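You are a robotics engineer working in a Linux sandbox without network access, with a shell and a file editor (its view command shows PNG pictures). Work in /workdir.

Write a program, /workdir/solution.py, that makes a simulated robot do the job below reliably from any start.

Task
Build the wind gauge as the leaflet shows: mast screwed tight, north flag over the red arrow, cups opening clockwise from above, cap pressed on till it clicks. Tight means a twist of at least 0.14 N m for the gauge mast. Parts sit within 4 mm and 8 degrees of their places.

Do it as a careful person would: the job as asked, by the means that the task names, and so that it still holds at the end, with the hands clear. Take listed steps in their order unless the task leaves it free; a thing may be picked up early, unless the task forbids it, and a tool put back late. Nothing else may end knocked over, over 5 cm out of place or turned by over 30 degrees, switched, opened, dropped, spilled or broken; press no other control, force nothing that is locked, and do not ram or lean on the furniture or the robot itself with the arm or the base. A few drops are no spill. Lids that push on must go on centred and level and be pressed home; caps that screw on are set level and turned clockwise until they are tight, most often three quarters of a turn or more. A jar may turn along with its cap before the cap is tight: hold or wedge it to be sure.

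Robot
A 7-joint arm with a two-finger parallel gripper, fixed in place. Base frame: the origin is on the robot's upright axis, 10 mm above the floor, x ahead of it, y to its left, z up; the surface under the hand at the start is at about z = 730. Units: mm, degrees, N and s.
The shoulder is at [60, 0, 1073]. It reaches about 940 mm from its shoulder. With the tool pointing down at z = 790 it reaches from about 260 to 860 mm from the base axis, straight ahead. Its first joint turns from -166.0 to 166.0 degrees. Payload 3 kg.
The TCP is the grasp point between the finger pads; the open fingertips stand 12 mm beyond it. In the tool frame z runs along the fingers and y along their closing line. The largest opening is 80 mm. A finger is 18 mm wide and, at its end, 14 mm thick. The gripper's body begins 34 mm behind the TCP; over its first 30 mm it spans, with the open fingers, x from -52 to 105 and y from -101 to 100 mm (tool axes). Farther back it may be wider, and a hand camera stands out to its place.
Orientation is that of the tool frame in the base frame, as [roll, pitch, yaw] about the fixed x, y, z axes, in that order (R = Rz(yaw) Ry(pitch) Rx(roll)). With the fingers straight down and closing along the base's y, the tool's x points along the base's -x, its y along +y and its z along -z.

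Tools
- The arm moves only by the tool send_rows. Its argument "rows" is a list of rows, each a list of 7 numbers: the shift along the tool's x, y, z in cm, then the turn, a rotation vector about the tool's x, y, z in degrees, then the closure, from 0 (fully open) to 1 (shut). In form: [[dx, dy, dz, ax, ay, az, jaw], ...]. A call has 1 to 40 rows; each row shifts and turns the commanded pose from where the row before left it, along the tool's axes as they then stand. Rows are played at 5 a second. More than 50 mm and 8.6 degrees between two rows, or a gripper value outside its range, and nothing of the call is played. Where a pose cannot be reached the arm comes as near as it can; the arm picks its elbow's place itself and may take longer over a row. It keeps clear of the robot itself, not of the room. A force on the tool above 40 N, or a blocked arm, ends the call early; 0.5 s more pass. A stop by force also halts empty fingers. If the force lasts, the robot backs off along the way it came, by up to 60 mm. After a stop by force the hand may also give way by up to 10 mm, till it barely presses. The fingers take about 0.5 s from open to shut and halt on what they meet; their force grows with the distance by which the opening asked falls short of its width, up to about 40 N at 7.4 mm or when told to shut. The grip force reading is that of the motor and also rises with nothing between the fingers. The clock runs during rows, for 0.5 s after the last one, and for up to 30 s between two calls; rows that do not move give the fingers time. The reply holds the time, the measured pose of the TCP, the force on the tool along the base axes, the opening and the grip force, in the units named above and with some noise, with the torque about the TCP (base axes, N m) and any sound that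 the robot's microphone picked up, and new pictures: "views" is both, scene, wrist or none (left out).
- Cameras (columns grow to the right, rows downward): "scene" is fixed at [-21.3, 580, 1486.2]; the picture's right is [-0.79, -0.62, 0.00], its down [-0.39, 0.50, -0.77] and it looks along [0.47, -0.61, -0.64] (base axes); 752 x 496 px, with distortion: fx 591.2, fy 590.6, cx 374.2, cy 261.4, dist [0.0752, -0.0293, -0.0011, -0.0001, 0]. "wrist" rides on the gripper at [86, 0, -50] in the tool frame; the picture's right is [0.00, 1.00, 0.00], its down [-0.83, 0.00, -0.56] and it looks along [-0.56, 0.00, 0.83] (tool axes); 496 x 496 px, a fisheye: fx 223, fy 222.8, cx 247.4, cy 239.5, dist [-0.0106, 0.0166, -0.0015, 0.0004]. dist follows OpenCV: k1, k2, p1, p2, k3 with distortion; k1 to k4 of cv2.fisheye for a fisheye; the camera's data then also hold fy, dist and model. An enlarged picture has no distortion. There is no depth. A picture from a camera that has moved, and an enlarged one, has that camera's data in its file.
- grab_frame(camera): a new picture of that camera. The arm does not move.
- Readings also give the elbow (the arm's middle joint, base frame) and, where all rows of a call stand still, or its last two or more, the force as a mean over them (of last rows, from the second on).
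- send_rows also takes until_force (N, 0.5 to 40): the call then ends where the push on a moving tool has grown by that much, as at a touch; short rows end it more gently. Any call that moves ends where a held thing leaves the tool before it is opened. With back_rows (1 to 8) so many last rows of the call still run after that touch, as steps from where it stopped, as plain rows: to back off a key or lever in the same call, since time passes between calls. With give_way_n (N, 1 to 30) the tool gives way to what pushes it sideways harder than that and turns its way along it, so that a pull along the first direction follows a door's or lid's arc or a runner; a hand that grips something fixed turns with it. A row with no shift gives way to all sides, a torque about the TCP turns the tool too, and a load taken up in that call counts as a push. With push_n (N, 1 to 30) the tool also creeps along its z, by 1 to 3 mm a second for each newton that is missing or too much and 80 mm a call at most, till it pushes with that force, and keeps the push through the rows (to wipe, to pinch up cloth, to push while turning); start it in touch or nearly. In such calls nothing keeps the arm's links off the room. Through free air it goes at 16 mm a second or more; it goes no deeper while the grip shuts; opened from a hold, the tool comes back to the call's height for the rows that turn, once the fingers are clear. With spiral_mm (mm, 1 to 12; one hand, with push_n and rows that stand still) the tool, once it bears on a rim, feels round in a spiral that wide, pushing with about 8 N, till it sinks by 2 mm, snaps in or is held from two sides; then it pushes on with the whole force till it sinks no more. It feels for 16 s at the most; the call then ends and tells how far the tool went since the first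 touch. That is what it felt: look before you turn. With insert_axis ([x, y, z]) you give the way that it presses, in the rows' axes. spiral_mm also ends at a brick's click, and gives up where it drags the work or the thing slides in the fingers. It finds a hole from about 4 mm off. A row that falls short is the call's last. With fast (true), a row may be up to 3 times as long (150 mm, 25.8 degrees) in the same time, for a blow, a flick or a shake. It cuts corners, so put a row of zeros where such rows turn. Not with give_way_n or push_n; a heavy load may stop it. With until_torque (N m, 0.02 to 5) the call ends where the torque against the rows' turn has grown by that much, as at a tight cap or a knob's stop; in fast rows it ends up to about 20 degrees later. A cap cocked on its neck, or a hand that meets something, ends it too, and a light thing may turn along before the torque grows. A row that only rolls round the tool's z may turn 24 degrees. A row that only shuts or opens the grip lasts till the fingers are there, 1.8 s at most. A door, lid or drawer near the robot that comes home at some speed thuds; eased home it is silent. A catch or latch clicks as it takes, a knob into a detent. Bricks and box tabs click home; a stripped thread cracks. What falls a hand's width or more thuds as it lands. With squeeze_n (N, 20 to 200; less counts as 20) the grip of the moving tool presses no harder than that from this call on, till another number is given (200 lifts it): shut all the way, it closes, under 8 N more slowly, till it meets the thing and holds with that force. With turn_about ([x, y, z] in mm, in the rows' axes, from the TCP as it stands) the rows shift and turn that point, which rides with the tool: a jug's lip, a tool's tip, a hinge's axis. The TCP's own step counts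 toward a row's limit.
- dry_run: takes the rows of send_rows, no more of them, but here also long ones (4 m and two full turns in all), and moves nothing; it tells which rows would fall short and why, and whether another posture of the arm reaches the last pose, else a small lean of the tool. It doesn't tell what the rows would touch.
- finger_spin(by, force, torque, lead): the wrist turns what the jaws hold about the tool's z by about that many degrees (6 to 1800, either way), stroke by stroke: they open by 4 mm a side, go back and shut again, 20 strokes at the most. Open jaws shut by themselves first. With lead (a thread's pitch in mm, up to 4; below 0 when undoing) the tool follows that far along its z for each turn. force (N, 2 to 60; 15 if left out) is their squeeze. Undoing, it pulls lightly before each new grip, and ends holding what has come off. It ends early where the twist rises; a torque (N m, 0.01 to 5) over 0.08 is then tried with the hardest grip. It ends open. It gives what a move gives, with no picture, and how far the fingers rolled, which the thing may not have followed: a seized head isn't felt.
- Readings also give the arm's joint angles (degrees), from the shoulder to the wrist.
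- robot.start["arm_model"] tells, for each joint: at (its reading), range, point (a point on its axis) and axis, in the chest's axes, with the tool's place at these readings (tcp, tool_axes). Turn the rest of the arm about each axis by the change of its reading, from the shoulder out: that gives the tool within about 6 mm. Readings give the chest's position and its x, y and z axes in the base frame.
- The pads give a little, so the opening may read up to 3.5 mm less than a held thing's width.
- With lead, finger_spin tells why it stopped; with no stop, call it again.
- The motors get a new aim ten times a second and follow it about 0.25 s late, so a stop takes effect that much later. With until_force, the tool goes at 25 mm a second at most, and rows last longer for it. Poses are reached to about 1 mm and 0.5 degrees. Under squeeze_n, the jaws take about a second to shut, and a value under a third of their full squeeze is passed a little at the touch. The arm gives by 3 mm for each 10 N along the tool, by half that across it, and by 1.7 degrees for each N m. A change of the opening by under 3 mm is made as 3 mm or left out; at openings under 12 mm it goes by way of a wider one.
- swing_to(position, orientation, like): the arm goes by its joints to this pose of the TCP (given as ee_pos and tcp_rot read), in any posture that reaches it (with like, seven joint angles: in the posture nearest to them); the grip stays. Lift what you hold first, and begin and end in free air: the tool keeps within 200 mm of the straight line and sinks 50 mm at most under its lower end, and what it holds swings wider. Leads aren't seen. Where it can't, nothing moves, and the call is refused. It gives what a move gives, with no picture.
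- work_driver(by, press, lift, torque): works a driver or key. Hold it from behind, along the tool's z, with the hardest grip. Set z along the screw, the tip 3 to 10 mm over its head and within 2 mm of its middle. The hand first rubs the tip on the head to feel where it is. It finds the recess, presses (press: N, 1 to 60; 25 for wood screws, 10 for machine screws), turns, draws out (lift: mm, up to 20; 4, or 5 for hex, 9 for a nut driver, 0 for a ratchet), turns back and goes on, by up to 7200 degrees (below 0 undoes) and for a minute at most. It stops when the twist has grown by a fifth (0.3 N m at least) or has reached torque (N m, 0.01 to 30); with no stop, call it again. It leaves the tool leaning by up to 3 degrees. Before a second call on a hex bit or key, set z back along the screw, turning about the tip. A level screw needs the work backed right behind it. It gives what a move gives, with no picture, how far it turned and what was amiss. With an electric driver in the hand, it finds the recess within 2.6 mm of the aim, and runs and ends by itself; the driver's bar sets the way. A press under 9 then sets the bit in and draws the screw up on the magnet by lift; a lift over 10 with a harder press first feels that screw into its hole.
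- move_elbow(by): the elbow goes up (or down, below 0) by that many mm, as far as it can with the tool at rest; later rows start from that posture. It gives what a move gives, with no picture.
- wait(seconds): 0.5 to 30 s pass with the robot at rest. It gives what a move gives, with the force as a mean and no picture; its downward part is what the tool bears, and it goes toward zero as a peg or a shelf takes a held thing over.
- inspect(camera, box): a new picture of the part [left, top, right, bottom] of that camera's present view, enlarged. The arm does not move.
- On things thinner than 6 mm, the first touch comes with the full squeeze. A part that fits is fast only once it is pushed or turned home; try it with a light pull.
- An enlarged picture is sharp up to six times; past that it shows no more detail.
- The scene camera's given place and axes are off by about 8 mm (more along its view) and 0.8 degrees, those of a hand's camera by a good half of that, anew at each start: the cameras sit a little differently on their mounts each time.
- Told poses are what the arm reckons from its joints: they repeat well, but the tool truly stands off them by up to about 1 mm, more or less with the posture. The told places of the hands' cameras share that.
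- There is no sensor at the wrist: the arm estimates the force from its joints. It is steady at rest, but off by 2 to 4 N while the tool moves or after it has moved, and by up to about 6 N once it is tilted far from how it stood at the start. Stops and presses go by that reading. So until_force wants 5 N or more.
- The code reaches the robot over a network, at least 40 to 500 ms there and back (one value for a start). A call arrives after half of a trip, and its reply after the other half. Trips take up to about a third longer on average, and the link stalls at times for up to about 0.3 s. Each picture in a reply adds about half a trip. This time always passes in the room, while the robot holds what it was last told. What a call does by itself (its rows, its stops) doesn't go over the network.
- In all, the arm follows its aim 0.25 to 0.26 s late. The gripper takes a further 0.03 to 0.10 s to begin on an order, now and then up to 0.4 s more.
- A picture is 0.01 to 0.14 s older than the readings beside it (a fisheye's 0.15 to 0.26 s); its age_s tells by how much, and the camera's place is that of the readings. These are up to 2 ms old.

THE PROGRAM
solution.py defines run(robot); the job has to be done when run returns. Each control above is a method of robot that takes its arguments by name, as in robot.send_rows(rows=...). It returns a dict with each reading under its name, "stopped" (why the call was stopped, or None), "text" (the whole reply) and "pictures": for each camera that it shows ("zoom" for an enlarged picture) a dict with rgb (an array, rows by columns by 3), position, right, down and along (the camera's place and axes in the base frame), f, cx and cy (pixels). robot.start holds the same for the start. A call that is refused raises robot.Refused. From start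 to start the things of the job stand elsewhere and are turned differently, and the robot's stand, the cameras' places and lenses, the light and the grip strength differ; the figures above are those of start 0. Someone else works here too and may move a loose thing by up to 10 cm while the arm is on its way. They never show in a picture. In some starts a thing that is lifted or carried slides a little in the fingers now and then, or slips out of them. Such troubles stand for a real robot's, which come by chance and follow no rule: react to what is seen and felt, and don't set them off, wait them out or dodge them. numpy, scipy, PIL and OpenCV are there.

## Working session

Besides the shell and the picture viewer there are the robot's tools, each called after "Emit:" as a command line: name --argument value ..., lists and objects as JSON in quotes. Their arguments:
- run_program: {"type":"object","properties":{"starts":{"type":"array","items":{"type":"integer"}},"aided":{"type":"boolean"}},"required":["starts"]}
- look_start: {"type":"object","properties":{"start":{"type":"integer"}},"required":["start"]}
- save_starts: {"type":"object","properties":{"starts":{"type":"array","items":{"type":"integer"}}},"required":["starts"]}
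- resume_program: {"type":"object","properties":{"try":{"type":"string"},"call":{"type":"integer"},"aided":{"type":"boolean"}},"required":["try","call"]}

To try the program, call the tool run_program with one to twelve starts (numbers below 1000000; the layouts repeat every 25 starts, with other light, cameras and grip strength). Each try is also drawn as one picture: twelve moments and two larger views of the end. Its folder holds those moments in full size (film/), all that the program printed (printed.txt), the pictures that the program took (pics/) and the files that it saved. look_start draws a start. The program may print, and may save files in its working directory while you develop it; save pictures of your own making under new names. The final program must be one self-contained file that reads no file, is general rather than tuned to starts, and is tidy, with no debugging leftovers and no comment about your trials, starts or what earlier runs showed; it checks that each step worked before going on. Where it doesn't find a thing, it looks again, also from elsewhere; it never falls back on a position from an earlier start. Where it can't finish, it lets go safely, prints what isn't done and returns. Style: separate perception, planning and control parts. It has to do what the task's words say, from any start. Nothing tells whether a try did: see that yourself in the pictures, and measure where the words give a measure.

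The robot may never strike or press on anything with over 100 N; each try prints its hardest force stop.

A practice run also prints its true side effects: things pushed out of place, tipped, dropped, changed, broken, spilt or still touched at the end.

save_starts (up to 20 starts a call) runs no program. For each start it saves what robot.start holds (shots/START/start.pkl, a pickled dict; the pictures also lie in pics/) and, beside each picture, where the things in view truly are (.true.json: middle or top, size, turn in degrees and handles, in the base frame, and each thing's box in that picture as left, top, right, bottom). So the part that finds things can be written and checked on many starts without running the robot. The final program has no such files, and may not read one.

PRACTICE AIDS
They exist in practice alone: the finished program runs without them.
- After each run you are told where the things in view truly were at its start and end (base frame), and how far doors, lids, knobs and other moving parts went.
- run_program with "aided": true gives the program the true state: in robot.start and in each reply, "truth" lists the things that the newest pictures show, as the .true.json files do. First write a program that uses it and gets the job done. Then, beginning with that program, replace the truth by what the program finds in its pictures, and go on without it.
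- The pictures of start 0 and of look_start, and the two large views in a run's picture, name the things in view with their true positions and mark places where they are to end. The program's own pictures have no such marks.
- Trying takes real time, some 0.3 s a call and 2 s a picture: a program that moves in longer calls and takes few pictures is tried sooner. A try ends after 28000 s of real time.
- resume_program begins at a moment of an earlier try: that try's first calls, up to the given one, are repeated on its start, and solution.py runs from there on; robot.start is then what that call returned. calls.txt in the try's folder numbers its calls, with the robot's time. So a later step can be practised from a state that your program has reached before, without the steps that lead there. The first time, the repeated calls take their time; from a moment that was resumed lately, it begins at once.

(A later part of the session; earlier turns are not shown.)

```bash
cd /workdir && cat src/54_handler.py src/60_job.py
```

```text
# =============================================================================
# Control: taking parts and putting them in place
# =============================================================================

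def centred(held, hold):
    """A part's pose in the hand once the closing pads have squared it up."""
    frame = held @ hold.frame
    normal = frame[:3, 1] * np.sign(frame[1, 1])
    squared = from_vector(np.r_[0, 0, 0, np.degrees(np.cross(normal, (0, 1, 0)))]) @ pose(axes=frame[:3, :3])
    return shift(frame[0, 3], 0, frame[2, 3]) @ squared @ inverse(hold.frame)


class Handler:
    """The hand's skills."""
    PROBES = ((0, 0), (0, 1.5), (0, -1.5), (1.5, 0), (-1.5, 0), (0, 3), (0, -3), (2, 2), (-2, -2), (2, -2), (-2, 2))
    # Degrees and N m for the mast. The later twists are for a weak grip, which slips on the rod.
    TWISTS = [(540, 0.175)] * 3 + [(240, 0.16)] * 2 + [(120, 0.15)] * 2 + [(120, 0.143)] * 3

    def __init__(self, mover, scout, planner):
        self.mover, self.scout, self.planner = mover, scout, planner
        self.arm, self.world = mover.arm, scout.world
        self.grip = self.taken_from = None

    @property
    def held_pose(self):
        return self.arm.tool @ self.mover.held

    def carry_out(self, transfer):
        self.pick(transfer)
        if transfer.goal.seat:
            self.insert(seat_goals(transfer.part.kind, [transfer.goal.seat]))
        else:
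            self.park(parking_goals([transfer.goal.pose]))

    @contextlib.contextmanager
    def _attempt_at(self, tool):
        """After a setback at this pose of the tool, plans prefer other poses."""
        try:
            yield
        except Setback:
            self.planner.shunned.append(tool)
            raise

    def pick(self, transfer):
        """Takes the part and lifts it clear."""
        arm, part, grip = self.arm, transfer.part, transfer.grip
        with self._attempt_at(part.pose @ grip.tool):
            arm.set_opening(grip.opening)
            self.mover.hover(transfer.way_in)
            self.scout.sight_from_above(part, (part.pose @ grip.tool)[:3, 3])
            self._lower_onto(part, part.pose @ grip.tool)
            arm.set_opening(0, grip.hold.squeeze)
            log("shut", arm.opening, grip.hold.width, to_vector(inverse(part.pose @ grip.tool) @ arm.tool))  # dev
            self.grip, self.taken_from, arm.sounds = grip, part.pose, ""
            if not self._holds():
                arm.set_opening(grip.opening)
                raise Setback(f"the jaws missed the {part.kind.name}")
            self.mover.part, self.mover.held = part, centred(inverse(arm.tool) @ part.pose, grip.hold)
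            part.pose = part.seat = None
            if arm.nudge(30 * UP, force=15):
                raise Setback(f"the {part.kind.name} has not come up with the hand")
            self.check_hold()

    def _lower_onto(self, part, tool):
        """Lowers the open hand to the grip; where the fingertips have to go down to the tray, until they touch it."""
        arm, out = self.arm, way_out(tool)
        is_low = Load(arm.opening).clearance(self.world.obstacles((part,)), shift(*-2 * out) @ tool, 1.0) < 0
        if not arm.feel(shift(*5 * out) @ tool):
            arm.nudge(tool[:3, 3] - 2.5 * is_low * out - arm.tool[:3, 3], speed=6, force=6)
        if (arm.tool[:3, 3] - tool[:3, 3]) @ out > 3:
            raise Setback(f"the fingers met something above the {part.kind.name}")

    def _holds(self):
        hold = self.grip.hold
        return max(0 if hold.is_rough else hold.width - 4, 0.6) < self.arm.opening < hold.width + 2.5

    def check_hold(self):
        """Measures how the part lies in the hand, and returns the view in which it did."""
        arm, kind = self.arm, self.mover.part.kind
        arm.settle()
        if not self._holds():
            raise Setback(f"the {kind.name} has slipped")
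        if self.grip.hold.is_rough:
            return None
        view = self.scout.picture(0.7 * self.held_pose[:3, 3] + 0.3 * arm.tool[:3, 3], 35 + 0.45 * np.linalg.norm(self.mover.held[:3, 3]))
        score, held = locate_held(kind, self.mover.held, arm.tool, view)
        show("held " + kind.name, [view], kind.shape, arm.tool @ held, score, to_vector(held @ inverse(self.mover.held)), arm.opening)  # dev
        if score < LIKELY - 0.1:
            raise Setback(f"the {kind.name} has turned in the fingers")
        self.mover.held = held
        return view

    def carry(self, goals):
        """Brings the held part over one of the goals, and returns that goal."""
        part = self.mover.part
        transfers = self.planner.placements(part, [replace(self.grip, tool=inverse(self.mover.held))], goals, margin=-1.0)
        for transfer in transfers[:10]:
            way = self.planner.way_to_place(transfer)
            if way:
                with contextlib.suppress(NoWay), self._attempt_at(way.poses[-1]):
                    self.mover.hover(way)
                    return transfer.goal
        self.planner.shunned.append(self.taken_from @ self.grip.tool)
        raise Setback(f"the {part.kind.name} can't be brought to its place in this grip")

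    def release(self):
        """Opens the jaws and draws the fingers off the part."""
        self.mover.part.pose = self.held_pose
        self.mover.part = self.mover.held = None
        self.arm.set_opening(max(release_opening(self.grip.hold), self.arm.opening + 6))
        self.arm.nudge(25 * way_out(self.arm.tool), force=12)

    def park(self, goals):
        """Lays the held part down on the tray."""
        goal = self.carry(goals)
        self.arm.nudge(goal.pose[:3, 3] - UP - self.held_pose[:3, 3], speed=12, force=6)
        self.release()

    def insert(self, goals):
        """Puts the held part into its seat, probing round the mouth where it doesn't go in at once."""
        part, goal = self.mover.part, self.carry(goals)
        seat, depth = goal.seat, goal.lift - HEADROOM
        place = inverse(seat.pose) @ goal.pose
        with self._attempt_at(goal.pose @ inverse(self.mover.held)):
            for probe in self.PROBES:
                self.scout.sight_carrier(seat.carrier, self.check_hold())
                if gap(goal.pose, seat.pose @ place)[0] > 8:
                    goal = self.carry([replace(goal, pose=seat.pose @ place)])
                    self.scout.sight_carrier(seat.carrier, self.check_hold())
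                mouth = seat.pose @ place @ shift(*probe, depth)
                if self._enter(mouth, depth) and self._is_caught(seat):
                    break
                self.arm.nudge(UP * (mouth[2, 3] + HEADROOM - 2 - self.held_pose[2, 3]), force=15)
            else:
                raise Setback(f"the {part.kind.name} doesn't find its way in")
            self._slide_down(mouth @ shift(z=-depth), beyond=4 * (depth > seat.depth - 0.1))
        self.release()
        part.pose, part.seat = seat.pose @ shift(z=seat.proud), seat

    def _enter(self, mouth, depth):
        """Lines the part up at the pose in which it meets the seat's mouth, and pushes; tells whether it went in.

        An arm that spins on the mast gives way under a tenon that misses its slot, so a tenon has to go nearly all the way.
        """
        arm, kind = self.arm, self.mover.part.kind
        tip = (0, 0, kind.shape.low[2])
        push, needed = (depth - 0.5, depth - 2.5) if kind.has_tenon else (min(depth, 7), min(depth / 2, 4))

        def way_to(height):
            return apply(mouth @ shift(z=height), tip) - apply(self.held_pose, tip)

        if gap(mouth, self.held_pose)[1] > 0.8 and arm.feel(mouth @ shift(z=HEADROOM - 3) @ inverse(self.mover.held), speed=12):
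            return False
        for height in (6, 3):
            arm.nudge(way_to(height), speed=12)
        log("align", -way_to(0), gap(mouth, self.held_pose)[1], arm.force)  # dev
        arm.nudge(way_to(1) * (0.7, 0.7, 1), -(1 + push) * mouth[:3, 2], speed=5, force=7)
        log("enter", -way_to(0), arm.force, arm.stopped)  # dev
        return way_to(0)[2] > needed

    def _is_caught(self, seat):
        """Whether the held part is in its seat, and has not just pushed the end of a spinning arm aside."""
        if seat.carrier.kind not in SPINNERS:
            return True
        self.scout.sight_carrier(seat.carrier, self.check_hold())
        return np.linalg.norm((inverse(seat.pose) @ self.held_pose)[:2, 3]) < 5

    def _slide_down(self, target, beyond):
        """Lowers the part along what guides it, easing off any push from the side."""
        arm, axis = self.arm, target[:3, 2]

        def left():
            return (self.held_pose[:3, 3] - target[:3, 3]) @ axis

        for force in (10, 10, 20):
            stopped = False
            while left() > 5 and not stopped:
                ease = 0.1 * arm.force * (1, 1, 0) * (np.linalg.norm(arm.force[:2]) > 3)
                stopped = arm.nudge(ease - axis * min(left() - 3, 25), speed=20, force=force)
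                log("down", (self.held_pose - target)[:3, 3], arm.force, arm.stopped)  # dev
            if left() <= 5:
                arm.nudge(-axis * (left() + beyond), speed=6, force=force)
                log("home", (self.held_pose - target)[:3, 3], arm.force, arm.stopped)  # dev
            if left() < 2.5 or not self._holds():
                return
        raise Setback(f"the {self.mover.part.kind.name} sticks on its way down")

    def let_go(self):
        """After a setback: lays down what the hand still holds, or notes where it was lost."""
        arm, part = self.arm, self.mover.part
        if part is None:
            return
        arm.set_opening(0, self.grip.hold.squeeze)
        if arm.opening > 0.6:
            with contextlib.suppress(Setback):
                turns = [*self.planner.tray_rests(part.kind), pose(axes=self.taken_from[:3, :3])]
                poses = [T for rest in turns for T in self.planner.parking_poses(part, rest)] + [self.taken_from]
                return self.park(parking_goals(poses, np.linspace(0, 6, len(poses))))
        below = np.r_[self.held_pose[:2, 3], self.world.tray[2, 3]]
        self.release()
        part.pose = set_down(part.kind.shape, part.kind.rests[0], below)

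    def _reach_from_above(self, T, opening):
        """Brings the hand over a pose, pointing down along its z, and returns the tool's pose there."""
        way = self.planner.way_to_any([T @ turn("z", yaw) @ UPSIDE_DOWN for yaw in range(0, 360, 15)], opening)
        if way is None:
            raise NoWay("the hand has no way to the top of the mast")
        self.arm.set_opening(opening)
        self.mover.hover(way)
        return way.poses[-1]

    def screw_tight(self, mast):
        """Turns the mast clockwise until it has twice met a twist that counts as tight."""
        arm = self.arm
        tool = self._reach_from_above(mast.seat.pose @ shift(z=MAST_LENGTH - 12), 20)
        self._lower_onto(mast, tool)
        stops = 0
        for angle, twist in self.TWISTS:
            arm.spin(by=90 if stops else angle, force=60, lead=THREAD_PITCH, torque=twist)
            log("spin", twist, arm.text.split("fingers rolled")[1], (arm.tool - tool)[:3, 3])  # dev
            stops += "torque asked" in (arm.stopped or "")
            if stops == 2:
                break
            arm.nudge((tool[:3, 3] - arm.tool[:3, 3]) * (1, 1, 0))
        arm.nudge(35 * UP)
        if stops < 2:
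            raise Setback("the mast doesn't get tight")
        mast.pose = mast.seat.pose

    def press_home(self, cap):
        """Presses on the cap with the shut fingers, ever harder, until it clicks."""
        arm = self.arm

        def has_clicked():
            return "snap" in arm.sounds or "click" in arm.sounds

        tool = self._reach_from_above(cap.seat.pose @ shift(z=cap.seat.misfit(cap)[1] + CAP_HEIGHT + FINGERTIP + 2), 0)
        for force in (18, 27, 34):
            arm.nudge(tool[:3, 3] - 25 * UP - arm.tool[:3, 3], speed=5, force=force)
            log("press", (arm.tool - tool)[:3, 3], arm.sounds)  # dev
            if has_clicked():
                break
        arm.nudge(25 * UP)
        if not has_clicked():
            raise Setback("the cap doesn't click")
        cap.pose = cap.seat.pose


# =============================================================================
# The job
# =============================================================================

class Job:
    MOST_MOVES = 12

    def __init__(self, robot):
        arm = Arm(robot)
        cameras, kinematics = Cameras(robot, arm), Kinematics(robot.start)
        self.world = World(find_base(arm, cameras, kinematics))
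        router = Router(kinematics, self.world)
        self.mover, self.planner = Mover(arm, router), Planner(router)
        self.assembly = Assembly(self.planner)
        self.scout = Scout(self.mover, cameras)
        self.handler = Handler(self.mover, self.scout, self.planner)

    def persist(self, step, tries):
        """Repeats a step until it tells that it is done; tells whether it did."""
        for _ in range(tries):
            try:
                if step():
                    return True
            except Setback as setback:
                print(f"Setback: {setback}.")
                self.handler.let_go()
        return False

    def get_bearings(self):
        self.scout.measure_base()
        self.scout.measure_leaflet()
        for part in self.scout.survey():
            with contextlib.suppress(Setback):
                self.scout.pin_down(part)
        dump(self.world, self.planner)  # dev
        return True

    def carry_out(self, transfer):
        log("PLAN", describe(transfer))  # dev
        if transfer.goal.seat:
            self.scout.measure_carrier(transfer.goal.seat.carrier)
        self.handler.carry_out(transfer)

    def set_aside(self, part):
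        self.scout.pin_down(part)
        transfer = self.assembly.aside(part)
        if transfer:
            self.carry_out(transfer)
        return True

    def advance(self, part, seats):
        """Makes the next move on a measured part's way to one of the seats."""
        dump(self.world, self.planner)  # dev
        measured = [part]
        while (transfer := self.assembly.next_transfer(part, seats)) and transfer.part not in measured:
            self.scout.pin_down(transfer.part)
            measured.append(transfer.part)
        if transfer is None:
            self.scout.look_around(part.middle)
            self.assembly.cleared.clear()
            raise Setback(f"the hand has no way to take the {part.kind.name}")
        self.carry_out(transfer)
        self.assembly.cleared.add((transfer.part, part))

    def stand_up(self, flag):
        """Works toward having the flag stand in a holder; tells whether it does."""
        self.scout.pin_down(flag)
        if any(seat.holds(flag) for seat in self.assembly.racks + self.assembly.seats(flag)):
            return True
        self.advance(flag, self.assembly.free_racks(flag) or self.assembly.seats(flag))
        return False

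    def mount(self, part):
        """Works toward having the part fast in its seat; tells whether it is."""
        self.scout.pin_down(part)
        seats = self.assembly.seats(part)
        seat = next((seat for seat in seats if seat.holds(part, loosely=True)), None)
        if seat is None:
            self.advance(part, seats)
            return False
        if part.seat is not seat:
            part.pose, part.seat = seat.aligned(part), seat
        fasten = {MAST: self.handler.screw_tight, CAP: self.handler.press_home}.get(part.kind)
        if fasten:
            fasten(part)
            self.scout.pin_down(part)
        part.mounted = seat.holds(part)
        log("MOUNTED", part.kind.name, part.mounted, seat.misfit(part))  # dev
        return part.mounted

    def assemble(self):
        """Takes the leaflet's steps that are still open, in their order; tells whether all are done."""
        last_flag = self.world.part(SOUTH)
        for part in [part for part in self.assembly.steps if not part.mounted]:
            if part.kind is NORTH and not last_flag.mounted:
                self.persist(functools.partial(self.stand_up, last_flag), self.MOST_MOVES)
            if not self.persist(functools.partial(self.mount, part), self.MOST_MOVES):
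                return False
        return True

    def inspect(self):
        """Looks the finished gauge over; tells whether every part still sits in its place."""
        for part in self.assembly.steps:
            part.mounted = self.scout.measure(part) and part.seat.holds(part)
            log("FINAL", part.kind.name, part.mounted, part.seat.misfit(part), to_vector(inverse(part.seat.pose) @ part.pose)[5])  # dev
        return all(part.mounted for part in self.world.parts)

    def build(self):
        if self.persist(self.get_bearings, 3):
            for part in self.assembly.hemmed_in():
                self.persist(functools.partial(self.set_aside, part), 4)
            self.persist(lambda: not self.assemble() or self.inspect(), 3)
        with contextlib.suppress(Setback):
            self.mover.withdraw()
        return [part.kind.name for part in self.assembly.steps if not part.mounted]


def run(robot):
    robot = Logged(robot)  # dev
    try:
        missing = Job(robot).build()
    except Setback as setback:
        print(f"Not done: {setback}, so nothing is built.")
    else:
        print("Not done: " + ", ".join(missing) + "." if missing else "The wind gauge is built.")
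```

```bash
cd /workdir && cat src/30_views.py src/32_search.py src/34_calibrate.py
```

```text
# =============================================================================
# Perception: views and the fitting of shapes to their edges
# =============================================================================

def camera_pose(picture):
    return pose(picture["position"], np.c_[picture["right"], picture["down"], picture["along"]])


def lens_pixels(lens, points):
    """Where points in the camera's frame fall in its whole, distorted picture."""
    x, y, z = np.atleast_2d(points).T
    k = np.r_[lens.get("dist", ()), np.zeros(5)]
    if lens.get("model") == "fisheye":
        r = np.maximum(np.hypot(x, y), 1e-9)
        a = np.arctan2(r, z)
        scale = a * (1 + k[0] * a ** 2 + k[1] * a ** 4 + k[2] * a ** 6 + k[3] * a ** 8) / r
    else:
        z = np.maximum(z, 1.0)
        r2 = np.minimum((x * x + y * y) / z ** 2, 1.0)
        scale = (1 + k[0] * r2 + k[1] * r2 ** 2 + k[4] * r2 ** 3) / z
    return np.c_[x * scale * lens["f"] + lens["cx"], y * scale * lens.get("fy", lens["f"]) + lens["cy"]]


class View:
    """An enlarged picture, which has no distortion, and the pose of its camera."""

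    def __init__(self, picture, camera):
        self.rgb = picture["rgb"]
        self.f = picture["f"]
        self.centre = np.array([picture["cx"], picture["cy"]])
        self.size = np.array(self.rgb.shape[1::-1])
        self.told = camera_pose(picture)
        self.camera = camera
        self.blockers = []
        self.tone = cv2.GaussianBlur(np.sqrt(self.rgb.astype(np.float32) + 12) * 16, (0, 0), 0.9)
        self._clues, self._erased = None, 0

    def paints(self):
        return paint_maps(self.rgb)

    def clues(self, point):
        """The coarse maps, at the scale that suits the first point asked about."""
        if self._clues is None:
            self._clues = Clues(self, point)
        for shape, T in self.blockers[self._erased:]:
            for solid in shape.solids if shape is not BASE.shape else ():
                self._clues.erase(self.project(apply(T, solid.corners)))
        self._erased = len(self.blockers)
        return self._clues

    def account_for(self, shape, T):
        """Notes a known thing: it hides what is behind it, and no other part is sought in it."""
        middle = apply(T, shape.middle)
        if self.contains(self.project(middle), -1.3 * shape.radius * self.pixels_per_mm(middle)):
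            self.blockers.append((shape, T))

    @property
    def eye(self):
        return self.camera[:3, 3]

    def local(self, points):
        return (points - self.eye) @ self.camera[:3, :3]

    def project(self, points):
        local = self.local(np.asarray(points, float))
        return local[..., :2] / np.maximum(local[..., 2:], 1.0) * self.f + self.centre

    def rays(self, pixels):
        flat = (np.asarray(pixels, float) - self.centre) / self.f
        return unit(np.concatenate([flat, np.ones_like(flat[..., :1])], axis=-1) @ self.camera[:3, :3].T)

    def on_level(self, pixels, z):
        rays = self.rays(pixels)
        return self.eye + rays * (z - self.eye[2]) / np.minimum(rays[..., 2:], -1e-3)

    def contains(self, pixels, border=2):
        return np.all((pixels >= border) & (pixels < self.size - 1 - border), axis=-1)

    def pixels_per_mm(self, point):
        return self.f / max(self.local(point)[2], 1.0)

    def hidden(self, points):
        hidden = np.zeros(len(points), bool)
        for shape, T in self.blockers:
            back = inverse(T)
            hidden |= shape.hides(apply(back, self.eye), apply(back, points))
        return hidden


def sample(image, pixels):
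    """The image's values between its pixels, for an n x m x 2 array of places."""
    return cv2.remap(image, pixels.astype(np.float32), None, cv2.INTER_LINEAR, borderMode=cv2.BORDER_REPLICATE)


def visible_edges(shape, T, view):
    """The indices of the shape's edge samples that the view shows."""
    eye = apply(inverse(T), view.eye)
    sight = eye - shape.edge
    left = np.einsum("nd,nd->n", sight, shape.edge_left) > 0
    right = np.einsum("nd,nd->n", sight, shape.edge_right) > 0
    index = np.flatnonzero((left ^ right) | (left & shape.edge_sharp))
    index = index[view.contains(view.project(apply(T, shape.edge[index])))]
    index = index[~shape.hides(eye, shape.edge[index])]
    return index[~view.hidden(apply(T, shape.edge[index]))]


def visible_skin(shape, T, view):
    """The indices of the shape's skin samples that the view shows."""
    eye = apply(inverse(T), view.eye)
    index = np.flatnonzero(np.einsum("nd,nd->n", unit(eye - shape.skin), shape.skin_normal) > 0.25)
    index = index[view.contains(view.project(apply(T, shape.skin[index])))]
    index = index[~shape.hides(eye, shape.skin[index])]
    return index[~view.hidden(apply(T, shape.skin[index]))]


def edge_pixels(shape, T, view, index):
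    """The pixels of these edge samples and the unit normals of their edges in the picture."""
    points = apply(T, shape.edge[index])
    pixels = view.project(points)
    along = unit(view.project(points + 0.1 * shape.edge_along[index] @ T[:3, :3].T) - pixels)
    return pixels, along[:, ::-1] * (1, -1)


@dataclass
class EdgeMatch:
    """Edge samples of a shape and the picture's edges found next to them."""
    view: View
    index: np.ndarray
    points: np.ndarray
    normals: np.ndarray
    targets: np.ndarray
    weights: np.ndarray
    scale: float

    def misses(self, T):
        """How far each sample lies from its edge, in pixels."""
        return np.sum(self.view.project(apply(T, self.points)) * self.normals, axis=1) - self.targets


def match_edges(shape, T, view, reach, index=None):
    """Looks up to reach mm to both sides of each visible edge for a step in colour."""
    index = visible_edges(shape, T, view) if index is None else index
    scale = view.pixels_per_mm(apply(T, shape.middle))
    if len(index) == 0:
        return EdgeMatch(view, index, np.zeros((0, 3)), np.zeros((0, 2)), np.zeros(0), np.zeros(0), scale)
    pixels, normals = edge_pixels(shape, T, view, index)
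    span = int(np.clip(np.ceil(reach * scale), 2, 40))
    steps = np.arange(-span - 2, span + 3)
    line = pixels[:, None] + steps[:, None] * normals[:, None]
    side = 1.5 * (normals[:, ::-1] * (1, -1))[:, None]
    before, middle, after = (sample(view.tone, line + k * side) for k in (-1, 0, 1))
    profile = (before + middle + after) / 3
    across = np.linalg.norm(profile[:, 2:] - profile[:, :-2], axis=2) / 2
    lengthwise = np.linalg.norm(after - before, axis=2)[:, 2:-2] / 3
    low, peak, high = across[:, :-2], across[:, 1:-1], across[:, 2:]
    strength = np.where((peak >= low) & (peak > high), np.maximum(peak - lengthwise - 1.0, 0), 0)
    merit = strength / (strength + 5.0) * np.exp(-0.7 * (steps[2:-2] / span) ** 2)
    row, best = np.arange(len(index)), merit.argmax(axis=1)
    low, peak, high, strength = (a[row, best] for a in (low, peak, high, strength))
    offsets = steps[2:-2][best] + np.clip(0.5 * (high - low) / np.maximum(2 * peak - low - high, 1e-6), -1, 1)
    targets = np.sum(pixels * normals, axis=1) + offsets
    return EdgeMatch(view, index, shape.edge[index], normals, targets, strength / (strength + 2.0), scale)


def edge_support(shape, T, views):
    """The share of the shape's visible edges that the views show at this pose."""
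    shares = []
    for view in views:
        match = match_edges(shape, T, view, 0.7)
        if len(match.index) >= 12:
            width = max(1.0, 0.35 * match.scale)
            shares.append(np.mean(np.minimum(1.5 * match.weights, 1) * np.exp(-0.5 * (match.misses(T) / width) ** 2)))
    return float(np.mean(shares)) if shares else 0.0


FREE = (30, 30, 30, 40, 40, 40)
LEVEL = (30, 30, 30, 0.01, 0.01, 40)


def fit_pose(shape, T, views, reaches=(3, 2, 1.2, 0.7), freedom=FREE, frame=None):
    """Moves the pose until the shape's edges lie on those of the views.

    freedom tells how far the pose may be off along and about the axes of frame,
    which by default are the base's axes through the shape's middle.
    """
    frame = pose(apply(T, shape.middle)) if frame is None else frame
    start = inverse(frame) @ T
    prior = np.diag(1 / np.square(freedom, dtype=float))
    change = np.zeros(6)
    for reach in reaches:
        matches = [m for m in (match_edges(shape, T, view, reach) for view in views) if len(m.index)]
        for narrowing in (0.7, 0.45, 0.3):
            normal, gradient = prior.copy(), prior @ change
            for match in matches:
                misses = match.misses(T)
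                slopes = _slopes(match, T, frame, change[:3])
                width = max(0.7, narrowing * reach * match.scale)
                weights = 0.1 * match.weights / (1 + (misses / width) ** 2) ** 2
                normal += slopes.T @ (slopes * weights[:, None])
                gradient += slopes.T @ (weights * misses)
            change -= np.linalg.solve(normal + np.eye(6) * 2e-3, gradient)
            T = frame @ from_vector(change) @ start
    return T


def _slopes(match, T, frame, pivot):
    """How each miss grows with shifts along and turns about the frame's axes."""
    view, points = match.view, apply(T, match.points)
    local = view.local(points)
    depth = local[:, 2:]
    slope = np.c_[match.normals, -np.sum(match.normals * local[:, :2] / depth, axis=1)] * view.f / depth
    slope = slope @ view.camera[:3, :3].T @ frame[:3, :3]
    return np.c_[slope, np.radians(np.cross(apply(inverse(frame), points) - pivot, slope))]


# =============================================================================
# Perception: the search for a part's pose
# =============================================================================

# The ranges of hue, saturation and brightness (against the picture's median) in which each paint shows.
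ANY = (-1000, 1000)
PAINTS = {"red": ((-12, 14), (0.48, 1), ANY), "orange": ((18, 32), (0.5, 1), ANY),
          "yellow": ((40, 64), (0.48, 1), ANY), "brass": ((38, 70), (0.1, 1), (0.6, 9)),
          "green": ((85, 165), (0.24, 1), ANY), "blue": ((195, 240), (0.26, 1), ANY),
          "purple": ((255, 325), (0.2, 1), ANY), "wood": ((21, 37), (0.48, 1), ANY),
          "white": (ANY, (0, 0.26), (0.75, 9)), "pale": (ANY, (0, 0.4), (0.6, 9)),
          "black": (ANY, (0, 0.5), (0, 0.62)), "slate": (ANY, (0, 0.2), (0.2, 1.3)), "steel": (ANY, (0, 0.24), ANY)}
RED = list(PAINTS).index("red")
GRID = 2.0
DIRECTIONS = 8


def paint_maps(rgb):
    """For each paint, how well each pixel agrees with it."""
    def within(values, limits, softness):
        return np.clip(1 + np.minimum(values - limits[0], limits[1] - values) / softness, 0, 1)

    hue, saturation, value = cv2.split(cv2.cvtColor(cv2.blur(rgb.astype(np.float32) / 255, (3, 3)), cv2.COLOR_RGB2HSV))
    value = value / max(np.median(value), 0.1)
    return np.array([within(wrap(hue - np.mean(h)) + np.mean(h), h, 5) * within(saturation, s, 0.1) * within(value, v, 0.2)
                     for h, s, v in PAINTS.values()], np.float32)


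def edge_maps(tone):
    """For each direction of an edge's normal, how clearly each pixel shows such an edge."""
    gx, gy = (cv2.Sobel(tone, -1, *order, scale=1 / 8) for order in ((1, 0), (0, 1)))
    angles = np.arange(DIRECTIONS) * np.pi / DIRECTIONS
    across = np.array([np.linalg.norm(gx * float(np.cos(a)) + gy * float(np.sin(a)), axis=2) for a in angles])
    strength = np.maximum(across - 1.7 * np.roll(across, DIRECTIONS // 2, axis=0) - 1.0, 0)
    return strength / (strength + 2.5)


def paint_numbers(shape):
    """The number of each skin sample's paint; -1 where it has none."""
    numbers = {paint: k for k, paint in enumerate(PAINTS)}
    return np.array([numbers.get(paint, -1) for paint in shape.skin_paint])


def main_paint(numbers):
    return np.bincount(numbers[numbers >= 0]).argmax()


class Clues:
    """Coarse maps of a view's edges and paints, in which many poses are scored quickly."""
    BORDER, UNSEEN = 120, 50

    def __init__(self, view, point):
        self.step = max(1.0, GRID * view.pixels_per_mm(point))
        spread = cv2.getStructuringElement(cv2.MORPH_ELLIPSE, (int(1.3 * self.step) | 1,) * 2)
        layers = [cv2.GaussianBlur(cv2.dilate(m, spread), (0, 0), 0.4 * self.step) for m in edge_maps(view.tone)]
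        layers = [cv2.resize(m, None, fx=1 / self.step, fy=1 / self.step, interpolation=cv2.INTER_AREA)
                  for m in [*layers, *view.paints]]
        self.maps = np.pad((np.array(layers) * 255).astype(np.uint8), ((0, 0), (self.BORDER,) * 2, (self.BORDER,) * 2),
                           constant_values=self.UNSEEN)

    def steps(self, pixels):
        return min(int(np.ceil(pixels / self.step)), self.BORDER - 40)

    def erase(self, outline):
        """Forgets what lies within these pixels' hull: it is accounted for."""
        hull = cv2.convexHull(np.floor((outline + 0.5) / self.step).astype(np.int32) + self.BORDER)
        mask = cv2.fillConvexPoly(np.zeros(self.maps.shape[1:], np.uint8), hull, 1)
        self.maps[:, cv2.dilate(mask, None) > 0] = self.UNSEEN

    def scores(self, layers, pixels, steps):
        """The mean clue under these samples, for every shift of up to so many steps."""
        if len(layers) == 0:
            return np.full((2 * steps + 1,) * 2, 0.5)
        windows = np.lib.stride_tricks.sliding_window_view(self.maps, (2 * steps + 1,) * 2, axis=(1, 2))
        corners = np.floor((pixels + 0.5) / self.step).astype(int) + self.BORDER - steps
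        x, y = np.clip(corners, 0, np.array(windows.shape[2:0:-1]) - 1).T
        return windows[layers, y, x].sum(axis=0, dtype=np.uint16) / (255.0 * len(layers))


def thinned(index, count):
    return index if len(index) <= count else index[np.linspace(0, len(index) - 1, count).astype(int)]


class Template:
    """A shape's samples, for coarse scoring."""

    def __init__(self, shape):
        self.shape = shape
        paints = paint_numbers(shape)
        self.painted = thinned(np.flatnonzero(paints >= 0), 200)
        self.paints = paints

    def may_show(self, view, spot, reach):
        """Whether the view has edges and the shape's main paint near the spot."""
        clues = view.clues(spot)
        x, y = (view.project(spot + 10 * UP) / clues.step).astype(int) + clues.BORDER
        steps = clues.steps((reach + 10) * view.pixels_per_mm(spot))
        window = clues.maps[:, y - steps:y + steps + 1, x - steps:x + steps + 1]
        likely = window[:DIRECTIONS].max(axis=0) > 100
        if len(self.painted):
            likely &= window[DIRECTIONS + main_paint(self.paints)] > 100
        return likely.sum() >= 6

    def best_shift(self, T, view, steps):
        """The best score among shifts of the pose across the view, and that shift in pixels."""
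        shape = self.shape
        clues = view.clues(apply(T, shape.middle))
        sight = unit(apply(inverse(T), view.eye) - shape.middle)
        left, right = shape.edge_left @ sight > 0, shape.edge_right @ sight > 0
        pixels, normals = edge_pixels(shape, T, view, thinned(np.flatnonzero((left ^ right) | (left & shape.edge_sharp)), 110))
        layers = np.round(np.arctan2(normals[:, 1], normals[:, 0]) * DIRECTIONS / np.pi).astype(int) % DIRECTIONS
        skin = self.painted[shape.skin_normal[self.painted] @ sight > 0.3]
        paint = clues.scores(DIRECTIONS + self.paints[skin], view.project(apply(T, shape.skin[skin])), steps)
        scores = clues.scores(layers, pixels, steps) * (0.15 + paint)
        y, x = np.unravel_index(scores.argmax(), scores.shape)
        return scores[y, x], (np.array([x, y]) - steps) * clues.step

    def slid(self, T, view, reach):
        """The pose shifted on its level, by about reach at most, to where it scores best; and that score."""
        middle = apply(T, self.shape.middle)
        score, offset = self.best_shift(T, view, view.clues(middle).steps(reach * view.pixels_per_mm(middle)))
        return score, shift(*view.on_level(view.project(middle) + offset, middle[2]) - middle) @ T

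    def at_best_height(self, T, view, views):
        """The pose shifted along the view's line of sight to where the other views agree best."""
        middle = apply(T, self.shape.middle)
        ray = (view.eye - middle) / (view.eye - middle)[2]
        others = [other for other in views if other is not view]
        poses = [shift(*ray * rise) @ T for rise in (0, 4, -4, -9, 8, 13, -14, 18)]
        return max(poses, key=lambda P: sum(self.best_shift(P, other, 0)[0] for other in others))


def paint_support(shape, T, views):
    """The share of the shape's visible paint that the views show at this pose; its main paint has to show, too."""
    paints = paint_numbers(shape)
    numbers, values = [], []
    for view in views:
        index = visible_skin(shape, T, view)
        index = index[paints[index] >= 0]
        x, y = view.project(apply(T, shape.skin[index])).round().astype(int).T
        numbers.extend(paints[index])
        values.extend(view.paints[paints[index], y, x])
    if not values:
        return 0.7
    main = np.array(values)[np.equal(numbers, main_paint(paints))]
    return float(min(np.mean(values), np.mean(main) + 0.1 if len(main) >= 20 else 1))


def support(shape, T, views):
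    """How well the views bear out the pose, from 0 to 1."""
    return edge_support(shape, T, views) * min(1.0, 0.2 + 1.25 * paint_support(shape, T, views))


def resting_turns(kind, unusual):
    """Orientations in which the part rests on a level top; unusual ones are those of a fallen or leaning part."""
    def all_round(rest, period, spacing):
        count = int(np.radians(period) * kind.shape.radius / spacing) + 1
        return [turn("z", yaw) @ rest for yaw in np.linspace(0, period, count, endpoint=False)]

    turns = []
    for rest in kind.falls if unusual else kind.rests:
        turns += all_round(rest, kind.period if abs(rest[2, 2]) > 0.99 else 360, 4.5)
    if unusual and kind.period:
        for rest, lean in itertools.product(kind.rests, (22, 45) if kind.shape.radius < 60 else (9,)):
            for way in np.arange(0, kind.period if rest[2, 2] > 0.99 else 360, 45):
                turns += all_round(turn("x", lean) @ turn("z", way) @ rest, 360, 6.5)
    return turns


def set_down(shape, turned, spot):
    """The pose with this orientation whose middle is over the spot and whose lowest point is on its level."""
    middle = apply(turned, shape.middle)
    return shift(spot[0] - middle[0], spot[1] - middle[1], spot[2] - (shape.corners @ turned[2, :3]).min()) @ turned


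def showing(views, point, border=2):
    """The views that show the point, those that show it best first."""
    def merit(view):
        return view.pixels_per_mm(point) * (1.2 - np.abs(view.project(point) / view.size * 2 - 1).max())

    return sorted((view for view in views if view.contains(view.project(point), border)), key=merit, reverse=True)


def distinct(scored, shape, count, at_one_place):
    """The best of (score, pose, ...) entries, leaving out those that are much like better ones."""
    kept, middles = [], []
    for entry in sorted(scored, key=lambda e: -e[0]):
        T = entry[1] @ shift(*shape.middle)
        gaps = np.reshape([gap(T, other) for other in middles], (-1, 2))
        if not np.any(np.all(gaps < (7, 25), axis=1)) and np.sum(gaps[:, 0] < 35) < at_one_place:
            kept.append(entry)
            middles.append(T)
            if len(kept) == count:
                break
    return kept


def refine(shape, T, views, reaches=(3.5, 2.5, 1.5, 1.0, 0.7)):
    """The fitted pose near T and its support."""
    views = showing(views, apply(T, shape.middle))[:3]
    T = fit_pose(shape, T, views, reaches, (20, 20, 5, 6, 6, 30))
    return support(shape, T, views), T


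def ring_evidence(T, views):
    """How clearly the views show the ring in a cup's bottom where this pose puts it."""
    radii, angles = np.meshgrid(np.arange(17.0, 23.5, 0.3), np.radians(np.arange(0, 360, 6)))
    ring = np.stack([radii * np.cos(angles), np.full_like(radii, 10.6), CUP_CENTRE + radii * np.sin(angles)], axis=-1)
    offsets = [(x, 0, z) for x, z in itertools.product(np.linspace(-1.2, 1.2, 5), repeat=2)]

    def roundness(view, offset):
        slopes = np.diff(sample(view.tone, view.project(apply(T, ring + offset))).mean(axis=2), axis=1)
        return np.linalg.norm(np.mean(slopes / (np.linalg.norm(slopes, axis=1, keepdims=True) + 4), axis=0))

    facing = [view for view in views if abs(unit(view.eye - T[:3, 3]) @ T[:3, 1]) > 0.55]
    return sum(max(roundness(view, offset) for offset in offsets) for view in facing) / max(len(facing), 1)


def right_side_up(fit, views):
    """A cup's outline is nearly the same either way round; the ring in its bottom tells which way it faces."""
    views = showing(views, apply(fit[1], CUP.shape.middle))[:3]
    other = refine(CUP.shape, fit[1] @ shift(y=-2) @ turn("z", 180), views)
    return max(fit, other, key=lambda entry: entry[0] + ring_evidence(entry[1], views)) if views else fit


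def arrow_north(fit, views):
    """The base's outline is the same after each quarter turn; the red arrow tells which way it faces."""
    marks = BASE.shape.skin[BASE.shape.skin_paint == ARROW.paint]

    def redness(T):
        return max(sample(view.paints[RED], view.project(apply(T, marks))[None]).mean() for view in views)

    T = max((fit[1] @ quarter for quarter in spoke_turns(4)), key=redness)
    return fit[0] * min(1.0, 2 * redness(T)), T


def search(kind, views, spots, reach, unusual=False):
    """The likeliest (support, pose) entries for a part whose middle is within reach of a point over one of the spots."""
    template = Template(kind.shape)
    turns = resting_turns(kind, unusual)
    guesses = []
    for spot in spots:
        for view in showing(views, spot, -30)[:1]:
            if template.may_show(view, spot, reach):
                guesses += [(*template.slid(set_down(kind.shape, turned, spot), view, reach), view) for turned in turns]
    fits = []
    for _, T, view in distinct(guesses, kind.shape, *((8, 6) if len(spots) == 1 else (14, 3))):
        near = showing(views, apply(T, kind.shape.middle))
        starts = [T] + [template.at_best_height(P, view, near) for P in (T, template.slid(T, view, 12)[1])]
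        fit = max((refine(kind.shape, P, views) for P in starts), key=lambda entry: entry[0])
        disambiguate = {CUP: right_side_up, BASE: arrow_north}.get(kind)
        fits.append(disambiguate(fit, views) if disambiguate and fit[0] > 0.3 else fit)
    return sorted(fits, key=lambda fit: -fit[0])


def red_spots(view, level):
    """Where on this level the view shows patches of red."""
    _, _, stats, centres = cv2.connectedComponentsWithStats((view.paints[RED] > 0.6).astype(np.uint8))
    largest = 1 + np.argsort(-stats[1:, cv2.CC_STAT_AREA])[:15]
    return view.on_level(centres[largest], level)


def calibrate(views, base):
    """From views of the base: the error of the wrist camera's told mount, and the base's pose.

    The views' cameras are set right on the way.
    """
    def unpack(x):
        return from_vector(x[:6]), base @ from_vector(np.r_[x[6:9], 0, 0, x[9]])

    def misses(x):
        error, T = unpack(x)
        for view in views:
            view.camera = view.told @ error
        return np.concatenate([m.misses(T) * np.sqrt(m.weights) for m in matches] + [x[:3] / 5, x[3:6] / 0.5])

    alone = [fit_pose(BASE.shape, base, [view], (10, 7, 4, 2, 1), (8, 8, 8, 0.5, 0.5, 2)) for view in views]
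    matches = [match_edges(BASE.shape, T, view, 1.0) for T, view in zip(alone, views)
               if edge_support(BASE.shape, T, [view]) > 0.35]
    x = np.zeros(10)
    for reach in (2.0, 1.2, 1.0, 1.0):
        x = least_squares(misses, x, loss="soft_l1", f_scale=0.7).x
        misses(x)
        matches = [match_edges(BASE.shape, unpack(x)[1], view, reach) for view in views]
    return unpack(x)
```

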